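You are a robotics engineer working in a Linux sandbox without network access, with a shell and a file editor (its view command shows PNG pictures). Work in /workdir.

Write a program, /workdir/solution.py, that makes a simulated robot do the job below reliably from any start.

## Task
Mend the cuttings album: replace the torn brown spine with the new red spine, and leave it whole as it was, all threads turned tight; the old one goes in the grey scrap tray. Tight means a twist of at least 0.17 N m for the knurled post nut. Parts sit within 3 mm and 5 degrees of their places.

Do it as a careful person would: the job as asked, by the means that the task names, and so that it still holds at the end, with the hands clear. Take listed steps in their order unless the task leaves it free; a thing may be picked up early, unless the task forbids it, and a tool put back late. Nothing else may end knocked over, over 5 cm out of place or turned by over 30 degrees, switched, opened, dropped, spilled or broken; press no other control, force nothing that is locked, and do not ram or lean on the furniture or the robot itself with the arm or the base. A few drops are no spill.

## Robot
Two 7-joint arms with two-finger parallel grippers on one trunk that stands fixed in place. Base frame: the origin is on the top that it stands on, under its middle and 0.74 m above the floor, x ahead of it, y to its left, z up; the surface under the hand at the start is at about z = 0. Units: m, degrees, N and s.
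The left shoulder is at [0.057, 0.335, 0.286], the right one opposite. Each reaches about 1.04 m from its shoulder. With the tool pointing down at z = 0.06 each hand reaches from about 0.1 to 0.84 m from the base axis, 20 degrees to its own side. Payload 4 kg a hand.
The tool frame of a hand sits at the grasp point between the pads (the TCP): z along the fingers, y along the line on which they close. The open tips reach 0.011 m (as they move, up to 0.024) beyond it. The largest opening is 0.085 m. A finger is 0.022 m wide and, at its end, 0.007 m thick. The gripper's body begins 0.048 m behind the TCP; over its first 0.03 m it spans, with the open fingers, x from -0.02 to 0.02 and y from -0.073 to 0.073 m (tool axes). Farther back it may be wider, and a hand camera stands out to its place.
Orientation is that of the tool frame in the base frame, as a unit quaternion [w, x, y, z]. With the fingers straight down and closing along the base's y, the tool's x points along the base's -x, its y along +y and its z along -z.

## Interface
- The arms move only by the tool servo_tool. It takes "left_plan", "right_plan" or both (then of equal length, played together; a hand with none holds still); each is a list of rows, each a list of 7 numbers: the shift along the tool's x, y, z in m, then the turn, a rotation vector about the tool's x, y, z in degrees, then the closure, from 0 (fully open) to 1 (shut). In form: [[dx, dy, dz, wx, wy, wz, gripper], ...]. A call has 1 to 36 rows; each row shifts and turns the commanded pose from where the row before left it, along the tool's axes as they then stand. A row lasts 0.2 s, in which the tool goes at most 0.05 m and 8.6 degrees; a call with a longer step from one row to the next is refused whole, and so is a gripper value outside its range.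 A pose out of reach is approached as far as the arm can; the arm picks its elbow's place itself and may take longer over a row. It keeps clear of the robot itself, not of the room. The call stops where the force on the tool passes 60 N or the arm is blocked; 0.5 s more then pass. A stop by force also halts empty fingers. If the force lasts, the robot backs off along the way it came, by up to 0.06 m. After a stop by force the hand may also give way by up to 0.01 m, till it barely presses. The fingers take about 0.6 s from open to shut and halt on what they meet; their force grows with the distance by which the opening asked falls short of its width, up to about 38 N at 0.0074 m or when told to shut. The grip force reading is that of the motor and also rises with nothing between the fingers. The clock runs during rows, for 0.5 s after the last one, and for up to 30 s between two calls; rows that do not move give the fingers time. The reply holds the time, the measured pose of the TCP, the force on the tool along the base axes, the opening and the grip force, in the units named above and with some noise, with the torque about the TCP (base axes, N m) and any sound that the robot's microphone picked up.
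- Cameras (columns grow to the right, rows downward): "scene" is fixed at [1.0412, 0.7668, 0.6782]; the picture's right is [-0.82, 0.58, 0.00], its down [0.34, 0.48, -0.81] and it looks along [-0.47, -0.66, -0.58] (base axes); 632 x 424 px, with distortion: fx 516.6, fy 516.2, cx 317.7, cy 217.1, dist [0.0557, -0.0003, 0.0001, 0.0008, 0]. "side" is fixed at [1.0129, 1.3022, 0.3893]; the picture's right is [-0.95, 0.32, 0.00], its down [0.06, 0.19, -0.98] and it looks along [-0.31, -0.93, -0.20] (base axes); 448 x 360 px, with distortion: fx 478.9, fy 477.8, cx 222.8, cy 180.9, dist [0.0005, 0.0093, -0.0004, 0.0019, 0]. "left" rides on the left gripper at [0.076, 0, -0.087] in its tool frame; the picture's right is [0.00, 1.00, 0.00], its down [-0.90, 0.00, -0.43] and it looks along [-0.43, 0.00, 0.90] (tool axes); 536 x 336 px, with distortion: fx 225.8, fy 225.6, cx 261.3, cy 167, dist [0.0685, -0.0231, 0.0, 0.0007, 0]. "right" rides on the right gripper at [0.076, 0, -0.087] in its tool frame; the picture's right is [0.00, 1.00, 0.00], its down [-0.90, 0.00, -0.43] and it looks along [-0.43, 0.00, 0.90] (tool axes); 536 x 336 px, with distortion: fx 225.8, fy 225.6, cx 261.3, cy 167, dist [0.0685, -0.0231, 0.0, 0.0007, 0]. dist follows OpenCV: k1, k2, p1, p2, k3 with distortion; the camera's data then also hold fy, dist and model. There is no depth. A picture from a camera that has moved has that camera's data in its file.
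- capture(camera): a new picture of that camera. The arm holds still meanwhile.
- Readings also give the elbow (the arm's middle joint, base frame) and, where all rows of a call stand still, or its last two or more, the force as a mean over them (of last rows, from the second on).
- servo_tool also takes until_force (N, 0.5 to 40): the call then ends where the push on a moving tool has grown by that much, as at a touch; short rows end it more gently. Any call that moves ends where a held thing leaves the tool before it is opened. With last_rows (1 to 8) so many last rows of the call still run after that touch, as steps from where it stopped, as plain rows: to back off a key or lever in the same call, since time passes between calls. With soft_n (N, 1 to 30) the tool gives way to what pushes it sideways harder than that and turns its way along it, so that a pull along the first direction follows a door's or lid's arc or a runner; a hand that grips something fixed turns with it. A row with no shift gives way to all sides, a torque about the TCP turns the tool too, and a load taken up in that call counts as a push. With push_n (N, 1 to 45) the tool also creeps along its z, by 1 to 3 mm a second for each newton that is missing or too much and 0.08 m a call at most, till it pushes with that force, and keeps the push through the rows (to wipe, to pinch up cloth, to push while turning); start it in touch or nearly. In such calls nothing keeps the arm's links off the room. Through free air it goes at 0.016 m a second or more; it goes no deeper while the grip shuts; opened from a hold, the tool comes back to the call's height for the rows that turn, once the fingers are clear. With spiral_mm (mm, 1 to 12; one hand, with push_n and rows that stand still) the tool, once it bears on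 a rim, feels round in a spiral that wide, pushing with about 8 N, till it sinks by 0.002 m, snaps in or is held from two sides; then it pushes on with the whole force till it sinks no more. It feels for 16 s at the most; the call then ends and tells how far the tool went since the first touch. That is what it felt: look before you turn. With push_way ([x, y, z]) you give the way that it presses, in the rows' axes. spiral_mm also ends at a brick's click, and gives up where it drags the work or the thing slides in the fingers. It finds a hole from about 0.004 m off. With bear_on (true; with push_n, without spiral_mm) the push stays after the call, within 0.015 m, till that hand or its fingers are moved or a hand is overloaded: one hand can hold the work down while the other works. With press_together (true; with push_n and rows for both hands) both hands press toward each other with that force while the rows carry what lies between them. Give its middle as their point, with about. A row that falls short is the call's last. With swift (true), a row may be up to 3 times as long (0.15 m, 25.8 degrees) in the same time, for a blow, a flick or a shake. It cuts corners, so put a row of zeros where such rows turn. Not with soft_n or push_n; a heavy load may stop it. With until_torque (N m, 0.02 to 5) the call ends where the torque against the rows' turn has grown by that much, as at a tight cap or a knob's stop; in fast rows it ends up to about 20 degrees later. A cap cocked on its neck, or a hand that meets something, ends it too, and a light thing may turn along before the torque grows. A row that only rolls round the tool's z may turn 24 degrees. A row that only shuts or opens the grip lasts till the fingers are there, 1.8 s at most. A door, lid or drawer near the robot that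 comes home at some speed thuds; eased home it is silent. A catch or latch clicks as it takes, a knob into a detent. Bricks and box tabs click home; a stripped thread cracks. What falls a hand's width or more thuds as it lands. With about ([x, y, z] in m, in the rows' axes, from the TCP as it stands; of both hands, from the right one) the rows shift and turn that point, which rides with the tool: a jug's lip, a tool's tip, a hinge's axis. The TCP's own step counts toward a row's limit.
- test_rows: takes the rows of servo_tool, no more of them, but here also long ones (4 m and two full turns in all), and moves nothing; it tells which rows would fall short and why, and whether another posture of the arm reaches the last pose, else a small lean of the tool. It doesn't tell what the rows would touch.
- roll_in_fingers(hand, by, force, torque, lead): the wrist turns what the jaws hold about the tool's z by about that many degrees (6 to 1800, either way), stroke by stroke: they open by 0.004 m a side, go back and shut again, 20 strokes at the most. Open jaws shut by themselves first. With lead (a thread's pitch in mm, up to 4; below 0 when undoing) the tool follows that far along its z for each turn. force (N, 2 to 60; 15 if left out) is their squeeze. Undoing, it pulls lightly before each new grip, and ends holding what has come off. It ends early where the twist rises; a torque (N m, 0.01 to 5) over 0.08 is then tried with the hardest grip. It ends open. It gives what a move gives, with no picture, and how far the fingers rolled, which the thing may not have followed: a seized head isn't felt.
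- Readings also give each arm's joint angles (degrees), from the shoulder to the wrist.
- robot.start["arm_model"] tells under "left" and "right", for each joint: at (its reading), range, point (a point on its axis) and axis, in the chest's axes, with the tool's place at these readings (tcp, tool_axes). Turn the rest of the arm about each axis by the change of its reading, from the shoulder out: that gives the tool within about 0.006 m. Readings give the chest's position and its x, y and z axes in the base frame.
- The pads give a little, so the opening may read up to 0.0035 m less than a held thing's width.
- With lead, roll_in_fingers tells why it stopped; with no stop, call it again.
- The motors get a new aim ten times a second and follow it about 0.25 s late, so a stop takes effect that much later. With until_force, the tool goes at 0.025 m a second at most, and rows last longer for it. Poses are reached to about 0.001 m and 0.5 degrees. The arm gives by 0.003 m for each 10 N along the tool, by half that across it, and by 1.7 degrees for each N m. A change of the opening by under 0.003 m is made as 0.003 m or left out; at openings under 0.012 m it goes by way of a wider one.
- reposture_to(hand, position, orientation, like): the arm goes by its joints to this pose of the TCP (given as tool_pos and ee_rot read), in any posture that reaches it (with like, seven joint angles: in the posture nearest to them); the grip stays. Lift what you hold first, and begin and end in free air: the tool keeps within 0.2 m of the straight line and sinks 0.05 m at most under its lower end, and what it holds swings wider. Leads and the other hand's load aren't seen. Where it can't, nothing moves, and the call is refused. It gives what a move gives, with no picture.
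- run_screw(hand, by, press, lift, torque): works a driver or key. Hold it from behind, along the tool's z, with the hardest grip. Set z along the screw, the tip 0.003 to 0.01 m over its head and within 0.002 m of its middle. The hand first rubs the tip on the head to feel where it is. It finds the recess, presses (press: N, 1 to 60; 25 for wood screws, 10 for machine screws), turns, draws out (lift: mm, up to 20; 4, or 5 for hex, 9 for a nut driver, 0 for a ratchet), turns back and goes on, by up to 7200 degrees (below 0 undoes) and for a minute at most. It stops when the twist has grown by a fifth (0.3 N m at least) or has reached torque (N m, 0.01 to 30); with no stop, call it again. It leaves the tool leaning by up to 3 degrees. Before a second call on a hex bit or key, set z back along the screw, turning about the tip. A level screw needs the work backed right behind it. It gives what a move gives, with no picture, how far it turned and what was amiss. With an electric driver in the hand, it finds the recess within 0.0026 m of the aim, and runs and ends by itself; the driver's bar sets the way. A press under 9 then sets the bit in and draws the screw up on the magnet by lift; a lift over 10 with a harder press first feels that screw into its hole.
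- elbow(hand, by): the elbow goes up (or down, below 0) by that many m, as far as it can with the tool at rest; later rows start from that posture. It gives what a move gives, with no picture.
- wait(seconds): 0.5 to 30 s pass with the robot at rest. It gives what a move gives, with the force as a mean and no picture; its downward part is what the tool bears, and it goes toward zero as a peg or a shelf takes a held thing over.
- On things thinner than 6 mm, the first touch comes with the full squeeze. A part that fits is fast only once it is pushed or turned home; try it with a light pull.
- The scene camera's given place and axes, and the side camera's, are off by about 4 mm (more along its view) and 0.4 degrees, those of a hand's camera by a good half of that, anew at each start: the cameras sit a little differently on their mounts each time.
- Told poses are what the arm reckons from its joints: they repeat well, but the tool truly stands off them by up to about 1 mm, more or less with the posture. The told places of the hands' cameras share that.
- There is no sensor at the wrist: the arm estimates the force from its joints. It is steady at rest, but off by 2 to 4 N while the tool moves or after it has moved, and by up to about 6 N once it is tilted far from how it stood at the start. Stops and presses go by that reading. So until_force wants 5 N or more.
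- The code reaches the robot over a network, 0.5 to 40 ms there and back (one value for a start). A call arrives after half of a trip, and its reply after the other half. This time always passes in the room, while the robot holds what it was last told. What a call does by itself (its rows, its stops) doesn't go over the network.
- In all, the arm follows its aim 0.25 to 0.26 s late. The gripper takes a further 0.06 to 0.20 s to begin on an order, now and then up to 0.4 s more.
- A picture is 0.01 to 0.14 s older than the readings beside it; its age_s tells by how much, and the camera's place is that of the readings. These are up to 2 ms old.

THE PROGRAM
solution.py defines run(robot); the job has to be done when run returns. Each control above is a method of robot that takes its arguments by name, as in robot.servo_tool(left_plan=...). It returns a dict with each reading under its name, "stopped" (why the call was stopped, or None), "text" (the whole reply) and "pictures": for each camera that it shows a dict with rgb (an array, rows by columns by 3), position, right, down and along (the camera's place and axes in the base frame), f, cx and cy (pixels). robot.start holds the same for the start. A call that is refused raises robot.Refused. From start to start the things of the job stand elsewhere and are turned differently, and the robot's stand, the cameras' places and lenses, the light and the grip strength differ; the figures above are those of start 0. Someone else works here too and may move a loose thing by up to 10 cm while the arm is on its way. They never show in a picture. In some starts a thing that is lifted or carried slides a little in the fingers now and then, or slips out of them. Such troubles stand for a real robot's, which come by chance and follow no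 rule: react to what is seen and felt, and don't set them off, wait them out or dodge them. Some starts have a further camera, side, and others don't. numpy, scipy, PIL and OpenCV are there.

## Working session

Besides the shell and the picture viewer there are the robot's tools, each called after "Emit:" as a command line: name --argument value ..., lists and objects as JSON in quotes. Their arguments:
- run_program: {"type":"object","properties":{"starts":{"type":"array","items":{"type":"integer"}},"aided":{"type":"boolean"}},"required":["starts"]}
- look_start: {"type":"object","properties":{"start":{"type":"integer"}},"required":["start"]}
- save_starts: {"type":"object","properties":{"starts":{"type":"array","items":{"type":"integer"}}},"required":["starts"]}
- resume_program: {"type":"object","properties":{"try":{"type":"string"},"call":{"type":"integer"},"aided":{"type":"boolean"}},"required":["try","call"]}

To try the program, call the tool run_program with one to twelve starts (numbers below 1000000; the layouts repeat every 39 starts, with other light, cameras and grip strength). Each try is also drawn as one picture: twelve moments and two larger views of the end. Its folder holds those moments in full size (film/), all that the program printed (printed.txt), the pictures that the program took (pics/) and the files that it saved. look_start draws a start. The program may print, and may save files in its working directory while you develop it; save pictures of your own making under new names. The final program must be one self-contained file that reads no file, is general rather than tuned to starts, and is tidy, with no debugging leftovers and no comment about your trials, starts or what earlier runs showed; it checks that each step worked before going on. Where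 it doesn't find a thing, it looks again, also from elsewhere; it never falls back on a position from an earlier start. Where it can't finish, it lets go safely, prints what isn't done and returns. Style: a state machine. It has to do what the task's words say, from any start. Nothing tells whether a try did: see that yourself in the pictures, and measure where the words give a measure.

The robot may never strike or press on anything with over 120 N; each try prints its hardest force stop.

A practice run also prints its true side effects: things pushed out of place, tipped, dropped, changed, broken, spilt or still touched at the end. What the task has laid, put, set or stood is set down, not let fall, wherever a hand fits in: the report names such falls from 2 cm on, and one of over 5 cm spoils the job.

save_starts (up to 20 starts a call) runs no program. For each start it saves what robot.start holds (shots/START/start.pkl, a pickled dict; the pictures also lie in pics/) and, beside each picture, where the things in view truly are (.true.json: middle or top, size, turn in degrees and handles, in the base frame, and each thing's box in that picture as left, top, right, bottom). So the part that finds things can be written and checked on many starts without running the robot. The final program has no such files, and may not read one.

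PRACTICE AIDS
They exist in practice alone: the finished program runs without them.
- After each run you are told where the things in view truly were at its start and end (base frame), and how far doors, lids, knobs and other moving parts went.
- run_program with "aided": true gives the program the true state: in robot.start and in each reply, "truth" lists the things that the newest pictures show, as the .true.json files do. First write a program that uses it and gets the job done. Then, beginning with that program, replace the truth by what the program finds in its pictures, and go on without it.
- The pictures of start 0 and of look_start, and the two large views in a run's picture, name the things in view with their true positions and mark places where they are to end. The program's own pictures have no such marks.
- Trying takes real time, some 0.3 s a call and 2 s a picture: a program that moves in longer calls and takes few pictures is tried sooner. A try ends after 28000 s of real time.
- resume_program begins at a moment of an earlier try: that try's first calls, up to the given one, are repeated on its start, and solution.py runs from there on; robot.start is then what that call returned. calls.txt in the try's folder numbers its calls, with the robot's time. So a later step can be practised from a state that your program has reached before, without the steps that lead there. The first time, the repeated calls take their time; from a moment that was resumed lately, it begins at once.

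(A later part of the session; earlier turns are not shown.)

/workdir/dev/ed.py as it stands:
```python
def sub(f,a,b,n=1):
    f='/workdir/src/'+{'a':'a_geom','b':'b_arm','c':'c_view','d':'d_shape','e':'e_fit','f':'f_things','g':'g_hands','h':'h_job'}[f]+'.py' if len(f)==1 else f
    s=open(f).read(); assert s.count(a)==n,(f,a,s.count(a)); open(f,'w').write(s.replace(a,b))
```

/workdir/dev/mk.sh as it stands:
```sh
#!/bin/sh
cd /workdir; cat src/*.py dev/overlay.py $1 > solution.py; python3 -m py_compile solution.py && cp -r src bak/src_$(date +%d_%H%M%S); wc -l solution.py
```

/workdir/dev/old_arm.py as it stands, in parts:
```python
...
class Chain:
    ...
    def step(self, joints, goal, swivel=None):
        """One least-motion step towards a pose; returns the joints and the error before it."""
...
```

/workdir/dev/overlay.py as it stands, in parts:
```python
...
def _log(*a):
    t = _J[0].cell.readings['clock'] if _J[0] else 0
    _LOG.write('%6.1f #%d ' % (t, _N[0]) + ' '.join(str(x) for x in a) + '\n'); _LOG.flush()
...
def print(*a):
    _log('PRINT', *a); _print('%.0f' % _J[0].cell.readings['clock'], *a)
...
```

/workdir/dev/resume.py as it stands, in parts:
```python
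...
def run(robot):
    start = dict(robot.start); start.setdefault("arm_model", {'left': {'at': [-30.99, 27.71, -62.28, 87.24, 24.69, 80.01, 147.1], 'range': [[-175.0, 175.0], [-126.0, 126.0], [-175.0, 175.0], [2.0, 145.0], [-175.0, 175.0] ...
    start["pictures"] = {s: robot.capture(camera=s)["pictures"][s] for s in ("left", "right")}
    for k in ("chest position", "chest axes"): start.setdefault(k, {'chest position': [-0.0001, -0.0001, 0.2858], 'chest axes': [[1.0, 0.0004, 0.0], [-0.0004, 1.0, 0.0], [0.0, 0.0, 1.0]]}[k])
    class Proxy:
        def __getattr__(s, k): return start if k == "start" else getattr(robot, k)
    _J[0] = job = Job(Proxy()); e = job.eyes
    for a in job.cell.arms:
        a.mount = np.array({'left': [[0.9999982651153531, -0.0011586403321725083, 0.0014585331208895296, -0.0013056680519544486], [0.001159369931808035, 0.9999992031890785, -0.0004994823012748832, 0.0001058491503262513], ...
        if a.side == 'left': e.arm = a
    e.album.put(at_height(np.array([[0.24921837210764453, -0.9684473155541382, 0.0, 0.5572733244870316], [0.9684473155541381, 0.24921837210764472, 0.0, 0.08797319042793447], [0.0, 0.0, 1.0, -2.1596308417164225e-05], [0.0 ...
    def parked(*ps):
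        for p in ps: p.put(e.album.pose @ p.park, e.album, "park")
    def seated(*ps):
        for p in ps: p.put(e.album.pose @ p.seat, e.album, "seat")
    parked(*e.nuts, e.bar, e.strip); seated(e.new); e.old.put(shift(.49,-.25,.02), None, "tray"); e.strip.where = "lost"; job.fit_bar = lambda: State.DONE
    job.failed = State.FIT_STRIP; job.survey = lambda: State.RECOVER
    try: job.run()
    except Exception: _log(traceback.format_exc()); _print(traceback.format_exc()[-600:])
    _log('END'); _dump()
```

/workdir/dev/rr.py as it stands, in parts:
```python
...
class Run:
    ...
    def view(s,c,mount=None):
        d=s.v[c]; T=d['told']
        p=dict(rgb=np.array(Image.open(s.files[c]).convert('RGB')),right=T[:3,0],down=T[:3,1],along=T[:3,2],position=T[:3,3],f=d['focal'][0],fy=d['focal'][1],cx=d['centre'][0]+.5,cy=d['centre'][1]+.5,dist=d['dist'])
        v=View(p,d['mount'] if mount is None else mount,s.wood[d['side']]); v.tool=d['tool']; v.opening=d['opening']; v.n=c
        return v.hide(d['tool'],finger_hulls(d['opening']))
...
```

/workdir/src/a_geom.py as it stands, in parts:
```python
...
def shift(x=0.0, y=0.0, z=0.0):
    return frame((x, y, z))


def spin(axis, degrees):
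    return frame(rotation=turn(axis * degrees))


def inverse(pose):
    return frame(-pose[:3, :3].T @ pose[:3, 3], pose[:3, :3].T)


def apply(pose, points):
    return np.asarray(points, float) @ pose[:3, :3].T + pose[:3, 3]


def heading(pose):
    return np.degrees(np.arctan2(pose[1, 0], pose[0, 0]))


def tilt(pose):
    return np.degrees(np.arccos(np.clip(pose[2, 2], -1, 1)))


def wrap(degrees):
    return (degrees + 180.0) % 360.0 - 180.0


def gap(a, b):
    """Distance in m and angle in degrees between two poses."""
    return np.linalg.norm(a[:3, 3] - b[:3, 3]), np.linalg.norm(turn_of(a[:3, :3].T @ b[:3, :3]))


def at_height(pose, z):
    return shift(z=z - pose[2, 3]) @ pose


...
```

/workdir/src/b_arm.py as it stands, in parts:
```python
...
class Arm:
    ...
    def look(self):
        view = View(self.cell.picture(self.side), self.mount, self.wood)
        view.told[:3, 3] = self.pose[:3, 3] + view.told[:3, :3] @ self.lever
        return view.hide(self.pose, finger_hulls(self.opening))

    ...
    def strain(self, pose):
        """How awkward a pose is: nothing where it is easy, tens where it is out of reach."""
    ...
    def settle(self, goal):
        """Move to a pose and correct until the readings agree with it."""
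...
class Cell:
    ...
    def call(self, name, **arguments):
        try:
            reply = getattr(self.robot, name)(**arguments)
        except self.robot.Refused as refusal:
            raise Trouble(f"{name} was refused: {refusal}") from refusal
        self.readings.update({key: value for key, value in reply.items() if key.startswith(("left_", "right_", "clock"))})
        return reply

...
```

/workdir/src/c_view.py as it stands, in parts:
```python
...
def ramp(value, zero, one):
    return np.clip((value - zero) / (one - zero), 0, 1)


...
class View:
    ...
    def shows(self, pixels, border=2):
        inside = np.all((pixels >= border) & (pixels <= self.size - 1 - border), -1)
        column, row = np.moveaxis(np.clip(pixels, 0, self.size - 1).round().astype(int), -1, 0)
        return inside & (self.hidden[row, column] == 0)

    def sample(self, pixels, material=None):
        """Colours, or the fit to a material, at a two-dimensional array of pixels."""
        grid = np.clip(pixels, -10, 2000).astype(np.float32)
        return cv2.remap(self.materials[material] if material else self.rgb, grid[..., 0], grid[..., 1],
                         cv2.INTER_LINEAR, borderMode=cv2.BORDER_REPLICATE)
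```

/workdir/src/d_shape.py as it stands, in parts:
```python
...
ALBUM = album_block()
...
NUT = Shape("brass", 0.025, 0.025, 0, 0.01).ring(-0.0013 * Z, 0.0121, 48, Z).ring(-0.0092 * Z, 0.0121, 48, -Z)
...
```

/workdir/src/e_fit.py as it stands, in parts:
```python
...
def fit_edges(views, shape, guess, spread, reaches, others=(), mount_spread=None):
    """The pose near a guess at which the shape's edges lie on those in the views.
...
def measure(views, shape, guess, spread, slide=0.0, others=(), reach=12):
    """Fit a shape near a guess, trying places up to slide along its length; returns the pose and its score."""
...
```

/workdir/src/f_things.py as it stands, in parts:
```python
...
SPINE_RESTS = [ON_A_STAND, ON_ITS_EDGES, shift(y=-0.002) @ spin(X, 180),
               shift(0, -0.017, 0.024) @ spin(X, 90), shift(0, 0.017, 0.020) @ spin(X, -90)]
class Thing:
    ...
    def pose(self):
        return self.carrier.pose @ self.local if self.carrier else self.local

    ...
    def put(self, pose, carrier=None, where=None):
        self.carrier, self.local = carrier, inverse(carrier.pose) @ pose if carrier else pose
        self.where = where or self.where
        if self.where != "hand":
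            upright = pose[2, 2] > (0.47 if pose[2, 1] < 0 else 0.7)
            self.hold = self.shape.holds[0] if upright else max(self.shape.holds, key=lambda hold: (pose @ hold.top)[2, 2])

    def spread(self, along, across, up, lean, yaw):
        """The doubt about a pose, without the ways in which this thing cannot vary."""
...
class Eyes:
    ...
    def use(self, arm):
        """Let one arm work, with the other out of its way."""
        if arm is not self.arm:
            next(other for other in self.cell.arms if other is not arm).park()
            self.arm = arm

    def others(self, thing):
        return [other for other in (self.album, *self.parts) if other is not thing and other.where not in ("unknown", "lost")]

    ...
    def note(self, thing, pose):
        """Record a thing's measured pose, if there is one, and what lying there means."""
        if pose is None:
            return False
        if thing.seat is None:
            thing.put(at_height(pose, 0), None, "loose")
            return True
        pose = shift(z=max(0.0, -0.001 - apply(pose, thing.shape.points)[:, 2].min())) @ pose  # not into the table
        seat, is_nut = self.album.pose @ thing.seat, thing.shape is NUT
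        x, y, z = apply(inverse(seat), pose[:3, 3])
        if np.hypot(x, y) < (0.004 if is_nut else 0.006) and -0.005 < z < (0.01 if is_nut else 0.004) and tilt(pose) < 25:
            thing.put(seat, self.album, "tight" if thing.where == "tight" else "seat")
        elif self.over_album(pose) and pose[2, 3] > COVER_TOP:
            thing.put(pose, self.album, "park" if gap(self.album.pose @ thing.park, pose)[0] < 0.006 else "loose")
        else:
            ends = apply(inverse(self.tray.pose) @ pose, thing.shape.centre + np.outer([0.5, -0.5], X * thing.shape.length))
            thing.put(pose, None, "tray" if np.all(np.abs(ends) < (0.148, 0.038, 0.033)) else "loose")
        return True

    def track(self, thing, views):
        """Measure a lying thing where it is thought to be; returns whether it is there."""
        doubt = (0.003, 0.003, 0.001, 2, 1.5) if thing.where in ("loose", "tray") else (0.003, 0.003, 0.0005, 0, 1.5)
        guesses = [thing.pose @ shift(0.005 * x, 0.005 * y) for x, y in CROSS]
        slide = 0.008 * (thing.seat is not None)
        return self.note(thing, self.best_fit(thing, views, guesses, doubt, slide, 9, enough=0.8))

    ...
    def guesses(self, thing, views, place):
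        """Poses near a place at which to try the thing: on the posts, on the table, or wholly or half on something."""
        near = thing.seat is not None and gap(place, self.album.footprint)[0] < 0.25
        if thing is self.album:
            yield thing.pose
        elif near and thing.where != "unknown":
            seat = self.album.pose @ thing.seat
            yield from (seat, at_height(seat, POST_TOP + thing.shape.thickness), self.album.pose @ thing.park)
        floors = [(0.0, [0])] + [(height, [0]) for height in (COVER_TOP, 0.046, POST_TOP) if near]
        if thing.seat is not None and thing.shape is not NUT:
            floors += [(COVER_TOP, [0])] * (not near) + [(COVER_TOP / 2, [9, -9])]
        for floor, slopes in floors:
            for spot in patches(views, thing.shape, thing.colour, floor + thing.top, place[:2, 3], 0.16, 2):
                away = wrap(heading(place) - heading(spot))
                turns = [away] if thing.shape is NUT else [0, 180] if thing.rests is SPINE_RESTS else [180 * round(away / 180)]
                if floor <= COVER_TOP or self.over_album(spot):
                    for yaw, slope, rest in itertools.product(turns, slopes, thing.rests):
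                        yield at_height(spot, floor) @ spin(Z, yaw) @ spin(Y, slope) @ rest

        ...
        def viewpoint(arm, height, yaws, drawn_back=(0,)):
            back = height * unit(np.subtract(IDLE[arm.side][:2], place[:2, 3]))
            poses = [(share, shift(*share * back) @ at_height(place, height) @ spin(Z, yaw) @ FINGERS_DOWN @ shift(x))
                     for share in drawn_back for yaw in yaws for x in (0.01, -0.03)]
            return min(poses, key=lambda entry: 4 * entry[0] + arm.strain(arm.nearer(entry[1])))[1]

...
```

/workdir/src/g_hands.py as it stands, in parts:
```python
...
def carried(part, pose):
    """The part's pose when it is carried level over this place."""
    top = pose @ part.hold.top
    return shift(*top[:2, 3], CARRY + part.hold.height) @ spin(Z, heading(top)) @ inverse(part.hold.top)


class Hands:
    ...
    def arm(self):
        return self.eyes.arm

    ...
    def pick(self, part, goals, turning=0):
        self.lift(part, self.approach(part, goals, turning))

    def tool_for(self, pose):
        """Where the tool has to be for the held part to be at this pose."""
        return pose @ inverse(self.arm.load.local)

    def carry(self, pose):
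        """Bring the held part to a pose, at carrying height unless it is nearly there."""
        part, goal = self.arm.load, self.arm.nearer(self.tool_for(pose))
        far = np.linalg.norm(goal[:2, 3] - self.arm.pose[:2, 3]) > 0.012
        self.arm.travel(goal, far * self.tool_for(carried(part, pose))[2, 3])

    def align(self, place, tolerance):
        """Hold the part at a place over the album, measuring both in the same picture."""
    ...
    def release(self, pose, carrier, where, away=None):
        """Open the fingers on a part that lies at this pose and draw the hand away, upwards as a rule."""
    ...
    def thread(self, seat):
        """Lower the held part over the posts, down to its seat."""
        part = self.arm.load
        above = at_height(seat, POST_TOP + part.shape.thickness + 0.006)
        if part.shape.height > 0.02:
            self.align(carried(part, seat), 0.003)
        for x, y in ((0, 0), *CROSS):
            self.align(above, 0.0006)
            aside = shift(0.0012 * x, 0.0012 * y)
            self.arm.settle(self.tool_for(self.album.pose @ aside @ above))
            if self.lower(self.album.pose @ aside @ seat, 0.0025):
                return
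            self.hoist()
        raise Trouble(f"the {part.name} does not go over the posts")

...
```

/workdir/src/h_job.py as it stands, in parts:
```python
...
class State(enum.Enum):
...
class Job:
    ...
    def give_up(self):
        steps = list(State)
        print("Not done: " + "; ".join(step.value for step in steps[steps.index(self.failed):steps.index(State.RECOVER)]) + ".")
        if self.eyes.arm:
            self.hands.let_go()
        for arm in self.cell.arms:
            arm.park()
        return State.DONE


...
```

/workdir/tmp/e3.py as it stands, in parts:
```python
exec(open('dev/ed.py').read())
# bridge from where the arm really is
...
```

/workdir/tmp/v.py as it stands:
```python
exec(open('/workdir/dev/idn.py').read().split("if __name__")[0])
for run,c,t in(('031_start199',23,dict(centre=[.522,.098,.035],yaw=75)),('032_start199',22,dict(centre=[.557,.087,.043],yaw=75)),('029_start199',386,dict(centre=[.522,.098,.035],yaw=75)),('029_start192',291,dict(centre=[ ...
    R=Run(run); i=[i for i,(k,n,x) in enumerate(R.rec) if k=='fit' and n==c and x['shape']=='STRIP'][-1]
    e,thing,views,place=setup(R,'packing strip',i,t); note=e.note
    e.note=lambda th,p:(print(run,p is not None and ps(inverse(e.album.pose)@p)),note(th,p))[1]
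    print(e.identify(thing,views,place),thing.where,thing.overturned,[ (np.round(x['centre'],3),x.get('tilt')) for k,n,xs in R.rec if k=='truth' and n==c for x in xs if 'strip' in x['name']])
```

```bash
cd /workdir && cat > tmp/extra.txt <<'E'
parked(*e.nuts, e.bar); seated(e.new, e.strip); e.old.put(shift(.49,-.25,.02), None, "tray")
    h = job.hands; todo = [shift(0, .0345, .0475), shift(0, .0085, .073) @ spin(X, -25), shift(0, .0075, .076) @ spin(X, -35), shift(0, -.0075, .074) @ spin(X, 30), shift(.03, .034, .0475) @ spin(Z, 2)]
    def stage():
        _log('STAGE', len(todo), e.strip.where); job.failures.clear()
        if not todo: return State.DONE
        P = todo.pop(0); job.failed = State.FIT_STRIP
        h.pick(e.strip, lambda: [e.album.pose @ P]); h.align(carried(e.strip, P), .001); h.carry(e.album.pose @ P); h.arm.settle(h.tool_for(e.album.pose @ P))
        h.release(e.strip.pose, None, "lost"); return State.RECOVER
    job.fit_bar = stage
E
python3 dev/mkresume.py 029_start199 366 FIT_STRIP left "$(cat tmp/extra.txt)" && sh dev/mk.sh dev/resume.py
```

```text
1660 solution.py
```

Emit:
resume_program --try "029_start199" --call 372

```text
start 199: the program ran to its end; ended at 1565 s after 737 calls; force stops 0; side effects: none; picture: runs/034_start199/film.png
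truly, at the start (base frame, m): green album block middle [0.493, 0.104, 0.03], turned 75.0 degrees; new red spine middle [0.561, 0.444, 0.004], turned 99.0 degrees; packing strip middle [0.557, 0.087, 0.043], turned 75.0 degrees; brass clamp bar middle [0.557, 0.087, 0.05], turned 75.0 degrees; knurled post nut middle [0.538, 0.014, 0.059], turned 75.0 degrees; knurled post nut middle [0.576, 0.159, 0.059], turned 75.0 degrees; torn brown spine middle [0.558, 0.086, 0.023], turned 75.0 degrees; grey scrap tray top [0.488, -0.246, 0.004], turned 87.0 degrees; spine rest middle [0.469, 0.439, 0.018], turned 85.0 degrees; grey scrap tray middle [0.488, -0.246, 0.015], turned 87.0 degrees; album leaflet middle [0.236, 0.06, 0.133], turned 81.0 degrees; small yellow t-shirt middle [0.302, -0.403, 0.043], its own corners (two of the hem, then the upper outer ends) [[0.364, -0.415, 0.007], [0.285, -0.428, 0.007], [0.278, -0.335, 0.026], [0.357, -0.46, 0.006]], the middle of its top edge [0.211, -0.349, 0.006], 15% lying open; small linen hamper middle [0.305, -0.402, 0.045], turned 90.0 degrees
truly, at the end (base frame, m): green album block middle [0.493, 0.104, 0.03], turned 75.0 degrees; new red spine middle [0.558, 0.087, 0.023], turned 75.0 degrees; packing strip middle [0.557, 0.088, 0.043], turned 75.0 degrees; brass clamp bar middle [0.43, 0.121, 0.036], turned 76.0 degrees; knurled post nut middle [0.444, 0.028, 0.037], turned 75.0 degrees; knurled post nut middle [0.484, 0.193, 0.037], turned 60.0 degrees; torn brown spine middle [0.497, -0.246, 0.008], turned 88.0 degrees; grey scrap tray top [0.488, -0.246, 0.004], turned 87.0 degrees; small yellow t-shirt middle [0.302, -0.403, 0.043], its own corners (two of the hem, then the upper outer ends) [[0.364, -0.415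, 0.007], [0.285, -0.428, 0.007], [0.278, -0.335, 0.026], [0.357, -0.46, 0.006]], the middle of its top edge [0.211, -0.349, 0.006], 15% lying open; album leaflet middle [0.236, 0.06, 0.133], turned 81.0 degrees; small linen hamper middle [0.305, -0.402, 0.045], turned 90.0 degrees; grey scrap tray middle [0.488, -0.246, 0.015], turned 87.0 degrees; spine rest middle [0.469, 0.439, 0.018], turned 85.0 degrees; walnut parts tray middle [0.43, -0.005, -0.259], turned 90.0 degrees; birch parts tray middle [0.46, 0.24, -0.259], turned 90.0 degrees
truly, parts that move: blue mailer right front ear turns from 90 (shut) to 0 (open) degrees: -0 at the start, -0 to -0 on the way, -0 at the end
927 Trouble while putting the packing strip back: the fingers do not get down round the packing strip.
1340 Trouble while putting the packing strip back: the fingers do not get down round the packing strip.
1524 Trouble while putting the packing strip back: the fingers do not get down round the packing strip.
```

```bash
cd /workdir; grep -a -v '   fit\|held\|RECOVER\|FIT_\|plan\|identify album' runs/034_start199/log.txt | sed 's/stopped in row.*by as muc./stop/; s/packing strip/strip/; s/  */ /g; s/J3,7.*//' | cut -c1-110
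```

```text
 789.2 #9 STAGE 5 seat
 799.4 #20 around strip 0.2 -0.3 -1.0 y0.1 p0.0 r0.0
 813.1 #36 release strip lost
 837.8 #60 identify strip True loose 524.8 98.6 38.5 y75.7 p0.0 r0.0 cpu5
 865.3 #83 servo l stop z63.1 w37.2 F [1.7, 2.2, 0.1] 
 867.5 #85 servo l stop z63.4 w31.2 F [1.3, 2.1, 1.8] 
 879.0 #96 servo l stop z62.9 w37.2 F [1.7, 2.1, 2.3] 
 892.9 #109 servo l stop z62.6 w37.2 F [0.4, 2.3, 2.2] 
 909.0 #123 servo l stop z62.6 w37.2 F [1.0, 2.4, 0.7] 
 923.0 #134 servo l stopz62.2 w0.0 F [1.1, 0.2, 3.2] 
 927.3 #137 PRINT Trouble while putting the strip back: the fingers do not get down round the packing strip.
 948.9 #158 around strip -0.8 0.0 -0.6 y0.1 p0.3 r0.0
 976.1 #190 lowered True -0.7 -0.5 0.5 y0.1 p0.1 r0.0
 976.1 #190 release strip seat
 979.1 #193 STAGE 4 seat
 987.3 #202 around strip -0.6 -0.2 0.3 y0.1 p-0.2 r0.0
1005.8 #224 release strip lost
1031.9 #248 identify strip True loose 525.9 94.0 44.2 y75.6 p-2.2 r-20.1 cpu14
1048.8 #258 around strip -0.0 0.8 0.0 y0.1 p-0.0 r-0.2
1072.0 #284 servo l stopz65.0 w26.0 F [1.8, -0.5, 2.9] 
1072.0 #284 lowered True -0.2 -0.5 0.6 y-0.0 p0.1 r0.3
1072.0 #284 release strip seat
1074.2 #287 STAGE 3 seat
1096.8 #303 around strip -0.6 -0.7 -0.6 y0.2 p0.2 r-0.0
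1111.3 #319 release strip lost
1137.8 #344 identify strip True loose 530.1 96.4 40.6 y75.4 p0.7 r-24.0 cpu18
1150.7 #354 around strip -0.2 -0.1 0.8 y-0.0 p0.2 r-0.0
1172.3 #376 servo r stopped in row 15 (right hand): the force on the tool changed by as mu z67.5 w26.4 F [3.1,
1173.6 #377 lowered False 0.6 -0.3 2.6 y0.1 p0.0 r-0.4
1189.5 #391 servo r stopped in row 16 (right hand): the force on the tool changed by as mu z67.5 w26.4 F [1.4,
1190.8 #392 lowered False 0.6 -1.0 2.5 y0.1 p0.1 r-0.4
1212.2 #418 servo r stopz83.7 w26.4 F [1.3, -1.6, 2.3] 
1215.4 #419 servo r stopped in row 12 (right hand): the force on the tool changed by as mu z67.7 w26.4 F [1.2,
1215.4 #419 lowered False -0.5 0.4 2.9 y0.1 p0.2 r-0.0
1229.7 #432 servo r stopped in row 15 (right hand): the force on the tool changed by as mu z67.2 w26.4 F [2.3,
1229.7 #432 lowered True 0.6 -0.1 2.5 y0.1 p0.2 r-0.1
1229.7 #432 release strip seat
1232.0 #435 STAGE 2 seat
1240.8 #445 around strip -0.1 0.1 -0.9 y0.2 p-0.0 r-0.3
1255.5 #461 release strip lost
1281.6 #486 identify strip True loose 601.9 74.3 5.2 y75.8 p0.0 r0.0 cpu21
1288.3 #491 servo r stopped in row 10 (right hand): the force on the tool changed by as mu z62.6 w38.0 F [0.6,
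1293.2 #495 servo r stopped in row 10 (right hand): the force on the tool changed by as mu z62.7 w38.0 F [0.3,
1309.8 #504 servo l stop z62.9 w38.0 F [1.1, 1.7, 2.3] 
1315.0 #509 servo l stop z62.7 w38.0 F [-0.3, 1.6, 2.8] 
1320.3 #513 servo l stopz62.9 w38.0 F [-0.5, 0.8, 1.8] 
1334.8 #522 servo l stop z29.9 w0.0 F [-1.6, 2.6, 1.9] 
1339.7 #525 PRINT Trouble while putting the strip back: the fingers do not get down round the packing strip.
1360.2 #542 around strip -0.1 -0.3 -0.4 y0.0 p-0.0 r0.1
1385.0 #565 servo l stopz65.4 w26.0 F [0.6, -0.2, 1.8] 
1385.0 #565 lowered True 0.4 0.1 0.8 y0.1 p-0.1 r-0.2
1385.0 #565 release strip seat
1387.4 #568 STAGE 1 seat
1395.4 #577 around strip -0.2 0.3 0.3 y-0.1 p0.1 r0.4
1409.2 #593 release strip lost
1433.9 #617 identify strip True loose 530.2 127.5 41.0 y76.1 p1.0 r-1.4 cpu26
1448.7 #627 servo l stop z63.7 w38.0 F [0.1, 1.5, 1.5] 
1462.1 #640 servo l stop z62.6 w38.0 F [0.3, -1.7, 1.2] 
1505.6 #680 servo l stop z62.6 w37.6 F [1.7, 0.6, 1.9] 
1519.2 #691 servo l stopz62.0 w0.0 F [0.1, 1.0, 1.8] 
1523.5 #694 PRINT Trouble while putting the strip back: the fingers do not get down round the packing strip.
1545.7 #716 around strip -0.2 0.0 -0.4 y-0.1 p0.1 r0.2
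1562.8 #732 servo l stopz67.7 w26.0 F [0.1, 0.1, 1.5] 
1562.8 #732 lowered True -0.4 -0.3 0.5 y-0.0 p0.2 r-0.1
1562.8 #732 release strip seat
1565.0 #735 STAGE 0 seat
1565.0 #735 END
```

```bash
cd /workdir && python3 - <<'E'
exec(open('dev/ed.py').read())
sub('g','aside @ seat, 0.0025)','aside @ seat, 0.0045)',1)
E
python3 dev/mkresume.py 029_start192 268 LIFT_STRIP left 'parked(*e.nuts, e.bar); seated(e.old, e.strip); e.strip.where = "lost"; job.scrap_old = lambda: State.DONE' && sh dev/mk.sh dev/resume.py
```

```text
1652 solution.py
```

Emit:
resume_program --try "029_start192" --call 270

```text
start 192: the program ran to its end; ended at 685 s after 41 calls; force stops 0; side effects: none; picture: runs/035_start192/film.png
truly, at the start (base frame, m): green album block middle [0.547, -0.004, 0.03], turned 82.0 degrees; new red spine middle [0.433, 0.348, 0.022], turned -99.0 degrees; packing strip middle [0.612, -0.013, 0.043], turned 82.0 degrees; brass clamp bar middle [0.612, -0.013, 0.05], turned 82.0 degrees; knurled post nut middle [0.601, -0.087, 0.059], turned 82.0 degrees; knurled post nut middle [0.623, 0.061, 0.059], turned 82.0 degrees; torn brown spine middle [0.614, -0.013, 0.023], turned 82.0 degrees; grey scrap tray top [0.501, -0.325, 0.004], turned 93.0 degrees; grey scrap tray middle [0.501, -0.325, 0.015], turned 93.0 degrees; spine rest middle [0.46, 0.347, 0.018], turned 79.0 degrees; album leaflet middle [0.182, -0.026, 0.133], turned 87.0 degrees; small yellow t-shirt middle [0.252, -0.503, 0.043], its own corners (two of the hem, then the upper outer ends) [[0.315, -0.515, 0.007], [0.236, -0.528, 0.007], [0.229, -0.435, 0.026], [0.307, -0.56, 0.006]], the middle of its top edge [0.161, -0.449, 0.006], 15% lying open; small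 linen hamper middle [0.255, -0.502, 0.045], turned 90.0 degrees
truly, at the end (base frame, m): green album block middle [0.546, -0.004, 0.03], turned 82.0 degrees; new red spine middle [0.433, 0.348, 0.022], turned -99.0 degrees; packing strip middle [0.603, -0.012, 0.053], turned 82.0 degrees; brass clamp bar middle [0.482, 0.005, 0.036], turned 82.0 degrees; knurled post nut middle [0.505, -0.086, 0.037], turned 67.0 degrees; knurled post nut middle [0.528, 0.085, 0.037], turned 82.0 degrees; torn brown spine middle [0.614, -0.014, 0.023], turned 82.0 degrees; grey scrap tray top [0.501, -0.325, 0.004], turned 93.0 degrees; red patch lead middle [0.344, 0.5, 0.003]; white patch lead middle [0.344, 0.56, 0.003]; red patch plug middle [0.231, 0.483, 0.007], turned 90.0 degrees; red patch plug middle [0.231, 0.517, 0.007], turned 90.0 degrees; white patch plug middle [0.231, 0.544, 0.007], turned 90.0 degrees; white patch plug middle [0.231, 0.578, 0.007], turned 90.0 degrees; small yellow t-shirt middle [0.252, -0.503, 0.043], its own corners (two of the hem, then the upper outer ends) [[0.315, -0.515, 0.007], [0.236, -0.528, 0.007], [0.229, -0.435, 0.026], [0.307, -0.56, 0.006]], the middle of its top edge [0.161, -0.449, 0.006], 15% lying open; spine rest middle [0.46, 0.347, 0.018], turned 79.0 degrees
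truly, parts that move: blue mailer right front ear turns from 90 (shut) to 0 (open) degrees: -0 at the start, -0 to -0 on the way, -0 at the end
685 Trouble while taking the packing strip off: servo_tool was refused: -0.003529 is not a number from 0 to 1.
685 Trouble while clearing the hand after trouble: servo_tool was refused: -0.003529 is not a number from 0 to 1.
685 Trouble while clearing the hand after trouble: servo_tool was refused: -0.003529 is not a number from 0 to 1.
685 Trouble while clearing the hand after trouble: servo_tool was refused: -0.003529 is not a number from 0 to 1.
685 Trouble while clearing the hand after trouble: servo_tool was refused: -0.003529 is not a number from 0 to 1.
685 Trouble while clearing the hand after trouble: servo_tool was refused: -0.003529 is not a number from 0 to 1.
685 Trouble while clearing the hand after trouble: servo_tool was refused: -0.003529 is not a number from 0 to 1.
685 Trouble while clearing the hand after trouble: servo_tool was refused: -0.003529 is not a number from 0 to 1.
685 Trouble while clearing the hand after trouble: servo_tool was refused: -0.003529 is not a number from 0 to 1.
685 Not done: taking the packing strip off; putting the brown spine in the tray; fitting the red spine; putting the packing strip back; putting the clamp bar back; turning the post nuts tight; checking the finished album.
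685 Trouble while leaving the rest undone: servo_tool was refused: -0.003529 is not a number from 0 to 1.
```

```bash
cd /workdir && sed -i 's/a.asked = a.opening/a.asked = min(a.opening, FULL_OPENING)/' dev/mkresume.py && python3 dev/mkresume.py 029_start192 268 LIFT_STRIP left 'parked(*e.nuts, e.bar); seated(e.old, e.strip); e.strip.where = "lost"; job.scrap_old = lambda: State.DONE' && sh dev/mk.sh dev/resume.py
```

```text
1652 solution.py
```

Emit:
resume_program --try "029_start192" --call 270

```text
start 192: the program ran to its end; ended at 776 s after 116 calls; force stops 0; side effects: none; picture: runs/036_start192/film.png
truly, at the start (base frame, m): green album block middle [0.547, -0.004, 0.03], turned 82.0 degrees; new red spine middle [0.433, 0.348, 0.022], turned -99.0 degrees; packing strip middle [0.612, -0.013, 0.043], turned 82.0 degrees; brass clamp bar middle [0.612, -0.013, 0.05], turned 82.0 degrees; knurled post nut middle [0.601, -0.087, 0.059], turned 82.0 degrees; knurled post nut middle [0.623, 0.061, 0.059], turned 82.0 degrees; torn brown spine middle [0.614, -0.013, 0.023], turned 82.0 degrees; grey scrap tray top [0.501, -0.325, 0.004], turned 93.0 degrees; grey scrap tray middle [0.501, -0.325, 0.015], turned 93.0 degrees; spine rest middle [0.46, 0.347, 0.018], turned 79.0 degrees; album leaflet middle [0.182, -0.026, 0.133], turned 87.0 degrees; small yellow t-shirt middle [0.252, -0.503, 0.043], its own corners (two of the hem, then the upper outer ends) [[0.315, -0.515, 0.007], [0.236, -0.528, 0.007], [0.229, -0.435, 0.026], [0.307, -0.56, 0.006]], the middle of its top edge [0.161, -0.449, 0.006], 15% lying open; small linen hamper middle [0.255, -0.502, 0.045], turned 90.0 degrees
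truly, at the end (base frame, m): green album block middle [0.546, -0.004, 0.03], turned 82.0 degrees; new red spine middle [0.433, 0.348, 0.022], turned -99.0 degrees; packing strip middle [0.55, -0.005, 0.035], turned 82.0 degrees; brass clamp bar middle [0.482, 0.005, 0.036], turned 82.0 degrees; knurled post nut middle [0.505, -0.086, 0.037], turned 67.0 degrees; knurled post nut middle [0.528, 0.085, 0.037], turned 82.0 degrees; torn brown spine middle [0.614, -0.014, 0.023], turned 82.0 degrees; grey scrap tray top [0.501, -0.325, 0.004], turned 93.0 degrees; red patch lead middle [0.344, 0.5, 0.003]; white patch lead middle [0.344, 0.56, 0.003]; grey scrap tray middle [0.501, -0.325, 0.015], turned 93.0 degrees; red patch plug middle [0.231, 0.483, 0.007], turned 90.0 degrees; white patch plug middle [0.231, 0.578, 0.007], turned 90.0 degrees; album leaflet middle [0.182, -0.026, 0.133], turned 87.0 degrees; spine rest middle [0.46, 0.347, 0.018], turned 79.0 degrees
736 Trouble while taking the packing strip off: the packing strip is not where it was laid.
```

```bash
cd /workdir && d=$(ls -d runs/*_start192 | tail -1); grep -a -v '   fit\|RECOVER\|identify album' $d/log.txt | sed 's/stopped in row.*by as mu[ch]*/stop/; s/packing strip/strip/; s/  */ /g; s/J3,7.*//' | cut -c1-130 | head -70
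```

```text
 668.6 #22 identify strip True loose 604.7 -14.4 47.8 y81.5 p0.1 r107.7 cpu6
 668.6 #22 LIFT_STRIP
 668.6 #22 plan strip right (180, 0, 0)
 698.5 #38 around strip -1.0 0.6 0.7 y-0.2 p0.3 r-0.1
 704.1 #42 held strip True -7.6 2.8 -25.6 y179.9 p-0.1 r88.7 w6.0
 709.1 #48 held strip True -2.1 2.8 -25.5 y180.0 p-0.2 r88.6 w6.0
 713.2 #54 held strip True 3.3 2.8 -25.4 y179.9 p-0.2 r88.5 w6.0
 717.2 #60 held strip True 5.7 2.8 -25.3 y179.9 p-0.2 r88.5 w6.0
 721.8 #63 lowered True -0.2 -2.9 -2.2 y-0.3 p0.2 r-0.0
 721.8 #63 release strip park
 735.5 #76 identify strip True loose 540.7 2.3 42.8 y82.0 p-0.2 r11.2 cpu9
 735.5 #76 PRINT Trouble while taking the strip off: the packing strip is not where it was laid.
 748.2 #88 LIFT_STRIP
 748.2 #88 plan strip right (180, 0, 0)
 759.1 #98 around strip 0.2 0.1 -0.7 y-0.0 p-0.1 r0.1
 766.0 #102 held strip True 0.4 -0.1 -17.9 y-179.9 p-0.6 r0.7 w26.5
 769.9 #108 held strip True 0.5 -0.1 -17.9 y-180.0 p-0.6 r1.8 w26.5
 773.5 #111 servo r stop z57.4 w26.5 F [-1.6, -0.3, 1.4] 
 773.5 #111 lowered True 0.3 -0.0 1.5 y0.0 p0.1 r0.3
 773.5 #111 release strip park
 775.7 #114 END
```

```bash
cd /workdir; cat src/*.py > tmp/all.py; awk 'length>120 {print FILENAME":"FNR": "$0}' src/*.py | sed 's/^src\///' ; python3 -m pyflakes tmp/all.py 2>&1 | head; python3 - <<'E'
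import re,collections
s=open('/workdir/tmp/all.py').read()
names=set(re.findall(r'def (\w+)',s))|set(re.findall(r'\b([A-Z_]{3,})\b',s))
print([n for n in names if len(re.findall(r'\b'+n+r'\b',s))<2])
E
```

```text
b_arm.py:117:             stopped = self.cell.call("servo_tool", **{f"{self.side}_plan": np.round(rows, 6).tolist()}, **options)["stopped"]
b_arm.py:193:             if detour > 1 or abs(wrap(heading(last) - heading(first))) > 30 or self.strain(last) > 1 or self.strain(first) > 1:
b_arm.py:237:         self.readings.update({key: value for key, value in reply.items() if key.startswith(("left_", "right_", "clock"))})
c_view.py:31:         "pale": np.maximum(colourless * ramp(yellow, 0.2, 0.05) * ramp(level, -1.2, -0.8), glare * ramp(yellow, -0.11, -0.17)),
c_view.py:33:         "brass": np.maximum(ramp(warm - 0.33 * yellow, -0.025, -0.07) * ramp(warm, -0.14, -0.08) * ramp(yellow, -0.1, 0.0)
e_fit.py:27:         along, out = (np.einsum("nik,nk->ni", slopes, way[keep] @ rotation.T) for way in (shape.tangents, shape.outward))
e_fit.py:134:         evidence += view.shows(pixels)[..., None] * np.dstack([view.sample(pixels, material), np.ones(pixels.shape[:2])])
e_fit.py:149:             found.append((score[row, column], shift(*middle[:2], height) @ spin(Z, yaw) @ shift(steps[column], steps[row])))
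f_things.py:60:             self.hold = self.shape.holds[0] if upright else max(self.shape.holds, key=lambda hold: (pose @ hold.top)[2, 2])
f_things.py:99:         return [other for other in (self.album, *self.parts) if other is not thing and other.where not in ("unknown", "lost")]
f_things.py:102:         others = [(other.shape, guess @ other.local if other.carrier is thing else other.pose) for other in self.others(thing)]
f_things.py:103:         return measure(views, thing.shape, guess, thing.spread(*spread), slide * (thing.shape is not NUT), others, reach)
f_things.py:137:         if np.hypot(x, y) < (0.004 if is_nut else 0.006) and -0.005 < z < (0.01 if is_nut else 0.004) and tilt(pose) < 25:
f_things.py:142:             ends = apply(inverse(self.tray.pose) @ pose, thing.shape.centre + np.outer([0.5, -0.5], X * thing.shape.length))
f_things.py:183:                 turns = [away] if thing.shape is NUT else [0, 180] if thing.rests is SPINE_RESTS else [180 * round(away / 180)]
f_things.py:206:         self.use(min(self.cell.arms, key=lambda arm: arm.strain(viewpoint(arm, 0.06, (0, 180))) + (arm is not self.arm)))
f_things.py:225:         return [at_height(spot, 0) @ spin(Z, 180 * round(wrap(heading(thing.pose) - heading(spot)) / 180)) for spot in spots
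f_things.py:285:                 self.album.put(fit_edges(views, ALBUM, self.album.pose, [0.01, 0.01, 0, 0, 0, 3], [12, 12, 8, 4, 3, 2, 2],
g_hands.py:87:                 elif part.where != "seat" or eyes.track(self.album, [arm.look()]) and gap(expected, part.pose)[0] < 0.003:
h_job.py:125:         to_seat, to_park = (hands.arm.strain(hands.tool_for(carried(new, album.pose @ place))) for place in (new.seat, new.park))
h_job.py:173:         print("Not done: " + "; ".join(step.value for step in steps[steps.index(self.failed):steps.index(State.RECOVER)]) + ".")
python3.13: No module named pyflakes
['fit_spine', 'undo_nuts', 'scrap_old', 'give_up', 'lift_strip', 'BORDER_REPLICATE', 'survey', 'inspect', 'fit_bar', 'recover', 'INTER_LINEAR', 'fit_strip', 'lift_bar', 'do_up_nuts']
```

```bash
cd /workdir && cp -r src bak/src_before_tidy && python3 dev/mock.py 0 5 11 18 22 25 30 > tmp/mock_before.out; cat > tmp/e4.py <<'E'
exec(open('dev/ed.py').read())
sub('b','''            stopped = self.cell.call("servo_tool", **{f"{self.side}_plan": np.round(rows, 6).tolist()}, **options)["stopped"]
''','''            plan = {f"{self.side}_plan": np.round(rows, 6).tolist()}
            stopped = self.cell.call("servo_tool", **plan, **options)["stopped"]
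''',1)
sub('b','''            if detour > 1 or abs(wrap(heading(last) - heading(first))) > 30 or self.strain(last) > 1 or self.strain(first) > 1:
''','''            turning = abs(wrap(heading(last) - heading(first)))
            if detour > 1 or turning > 30 or max(self.strain(first), self.strain(last)) > 1:
''',1)
sub('b','''        self.readings.update({key: value for key, value in reply.items() if key.startswith(("left_", "right_", "clock"))})
''','''        self.readings.update({key: reply[key] for key in reply if key.startswith(("left_", "right_", "clock"))})
''',1)
sub('c','''        "pale": np.maximum(colourless * ramp(yellow, 0.2, 0.05) * ramp(level, -1.2, -0.8), glare * ramp(yellow, -0.11, -0.17)),
''','''        "pale": np.maximum(colourless * ramp(yellow, 0.2, 0.05) * ramp(level, -1.2, -0.8),
                           glare * ramp(yellow, -0.11, -0.17)),
''',1)
sub('c','''        "brass": np.maximum(ramp(warm - 0.33 * yellow, -0.025, -0.07) * ramp(warm, -0.14, -0.08) * ramp(yellow, -0.1, 0.0)
                            * ramp(level, -1.7, -1.3), glare * ramp(warm, -0.03, -0.08) * ramp(yellow, -0.1, -0.04)),
''','''        "brass": np.maximum(ramp(warm - 0.33 * yellow, -0.025, -0.07) * ramp(warm, -0.14, -0.08)
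                            * ramp(yellow, -0.1, 0.0) * ramp(level, -1.7, -1.3),
                            glare * ramp(warm, -0.03, -0.08) * ramp(yellow, -0.1, -0.04)),
''',1)
sub('e','''        along, out = (np.einsum("nik,nk->ni", slopes, way[keep] @ rotation.T) for way in (shape.tangents, shape.outward))
''','''        along, out = (np.einsum("nik,nk->ni", slopes, way[keep] @ rotation.T)
                      for way in (shape.tangents, shape.outward))
''',1)
sub('e','''        evidence += view.shows(pixels)[..., None] * np.dstack([view.sample(pixels, material), np.ones(pixels.shape[:2])])
''','''        shown = view.shows(pixels)
        evidence += np.dstack([shown * view.sample(pixels, material), shown])
''',1)
sub('e','''            found.append((score[row, column], shift(*middle[:2], height) @ spin(Z, yaw) @ shift(steps[column], steps[row])))
''','''            pose = shift(*middle[:2], height) @ spin(Z, yaw) @ shift(steps[column], steps[row])
            found.append((score[row, column], pose))
''',1)
sub('f','''            upright = pose[2, 2] > (0.47 if pose[2, 1] < 0 else 0.7)
            self.hold = self.shape.holds[0] if upright else max(self.shape.holds, key=lambda hold: (pose @ hold.top)[2, 2])
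''','''            upright, holds = pose[2, 2] > (0.47 if pose[2, 1] < 0 else 0.7), self.shape.holds
            self.hold = holds[0] if upright else max(holds, key=lambda hold: (pose @ hold.top)[2, 2])
''',1)
sub('f','''        return [other for other in (self.album, *self.parts) if other is not thing and other.where not in ("unknown", "lost")]
''','''        return [other for other in (self.album, *self.parts)
                if other is not thing and other.where not in ("unknown", "lost")]
''',1)
sub('f','''        others = [(other.shape, guess @ other.local if other.carrier is thing else other.pose) for other in self.others(thing)]
        return measure(views, thing.shape, guess, thing.spread(*spread), slide * (thing.shape is not NUT), others, reach)
''','''        others = [(other.shape, guess @ other.local if other.carrier is thing else other.pose)
                  for other in self.others(thing)]
        slide *= thing.shape is not NUT
        return measure(views, thing.shape, guess, thing.spread(*spread), slide, others, reach)
''',1)
sub('f','''        seat, is_nut = self.album.pose @ thing.seat, thing.shape is NUT
        x, y, z = apply(inverse(seat), pose[:3, 3])
        if np.hypot(x, y) < (0.004 if is_nut else 0.006) and -0.005 < z < (0.01 if is_nut else 0.004) and tilt(pose) < 25:
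''','''        seat = self.album.pose @ thing.seat
        x, y, z = apply(inverse(seat), pose[:3, 3])
        aside, above = (0.004, 0.01) if thing.shape is NUT else (0.006, 0.004)
        if np.hypot(x, y) < aside and -0.005 < z < above and tilt(pose) < 25:
''',1)
sub('f','''            ends = apply(inverse(self.tray.pose) @ pose, thing.shape.centre + np.outer([0.5, -0.5], X * thing.shape.length))
            thing.put(pose, None, "tray" if np.all(np.abs(ends) < (0.148, 0.038, 0.033)) else "loose")
''','''            ends = apply(pose, thing.shape.centre + np.outer([0.5, -0.5], X * thing.shape.length))
            inside = np.all(np.abs(apply(inverse(self.tray.pose), ends)) < (0.148, 0.038, 0.033))
            thing.put(pose, None, "tray" if inside else "loose")
''',1)
sub('f','''                away = wrap(heading(place) - heading(spot))
                turns = [away] if thing.shape is NUT else [0, 180] if thing.rests is SPINE_RESTS else [180 * round(away / 180)]
''','''                turns = [0, 180] if thing.rests is SPINE_RESTS else [half_turn(spot, place)]
                if thing.shape is NUT:
                    turns = [heading(place) - heading(spot)]
''',1)
sub('f','''        self.use(min(self.cell.arms, key=lambda arm: arm.strain(viewpoint(arm, 0.06, (0, 180))) + (arm is not self.arm)))
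''','''        self.use(min(self.cell.arms,
                     key=lambda arm: arm.strain(viewpoint(arm, 0.06, (0, 180))) + (arm is not self.arm)))
''',1)
sub('f','''        return [at_height(spot, 0) @ spin(Z, 180 * round(wrap(heading(thing.pose) - heading(spot)) / 180)) for spot in spots
''','''        return [at_height(spot, 0) @ spin(Z, half_turn(spot, thing.pose)) for spot in spots
''',1)
sub('a','''def gap(a, b):''','''def half_turn(pose, other):
    """The half turn, or none, that heads a pose most like another."""
    return 180 * round(wrap(heading(other) - heading(pose)) / 180)


def gap(a, b):''',1)
sub('f','''                self.album.put(fit_edges(views, ALBUM, self.album.pose, [0.01, 0.01, 0, 0, 0, 3], [12, 12, 8, 4, 3, 2, 2],
                                         others, [0.003, 0.003, 0.004, 0.3, 0.3, 0.3]))
''','''                self.album.put(fit_edges(views, ALBUM, self.album.pose, [0.01, 0.01, 0, 0, 0, 3],
                                         [12, 12, 8, 4, 3, 2, 2], others, [0.003, 0.003, 0.004, 0.3, 0.3, 0.3]))
''',1)
sub('g','''                elif part.where != "seat" or eyes.track(self.album, [arm.look()]) and gap(expected, part.pose)[0] < 0.003:
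''','''                elif part.where != "seat" or (eyes.track(self.album, [arm.look()])
                                              and gap(expected, part.pose)[0] < 0.003):
''',1)
sub('h','''        to_seat, to_park = (hands.arm.strain(hands.tool_for(carried(new, album.pose @ place))) for place in (new.seat, new.park))
''','''        to_seat, to_park = (hands.arm.strain(hands.tool_for(carried(new, album.pose @ place)))
                            for place in (new.seat, new.park))
''',1)
sub('h','''        steps = list(State)
        print("Not done: " + "; ".join(step.value for step in steps[steps.index(self.failed):steps.index(State.RECOVER)]) + ".")
''','''        steps = list(State)
        undone = steps[steps.index(self.failed):steps.index(State.RECOVER)]
        print("Not done: " + "; ".join(step.value for step in undone) + ".")
''',1)
E
python3 tmp/e4.py; python3 - <<'E'
import glob,re
for f in sorted(glob.glob('/workdir/src/*.py')):
    s=open(f).read().strip('\n')+'\n'
    open(f,'w').write(s if 'a_geom' in f else '\n\n'+s)
E
awk 'length>120 {print FILENAME":"FNR}' src/*.py; python3 dev/mock.py 0 5 11 18 22 25 30 > tmp/mock_after.out; cmp tmp/mock_before.out tmp/mock_after.out && echo same; python3 tmp/v.py; sh dev/mk.sh
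```

```text
same
031_start199 2.1 34.1 39.1 y-0.1 p0.4 r-1.7
True loose False []
032_start199 2.1 0.5 46.5 y0.0 p0.0 r0.0
True seat False []
029_start199 -0.1 34.3 37.2 y0.0 p0.0 r0.0
True loose False [(array([0.524, 0.096, 0.035]), 0)]
029_start192 0.1 5.5 53.0 y-0.2 p0.2 r106.4
True loose True [(array([ 0.603, -0.012,  0.053]), 74)]
1649 solution.py
```

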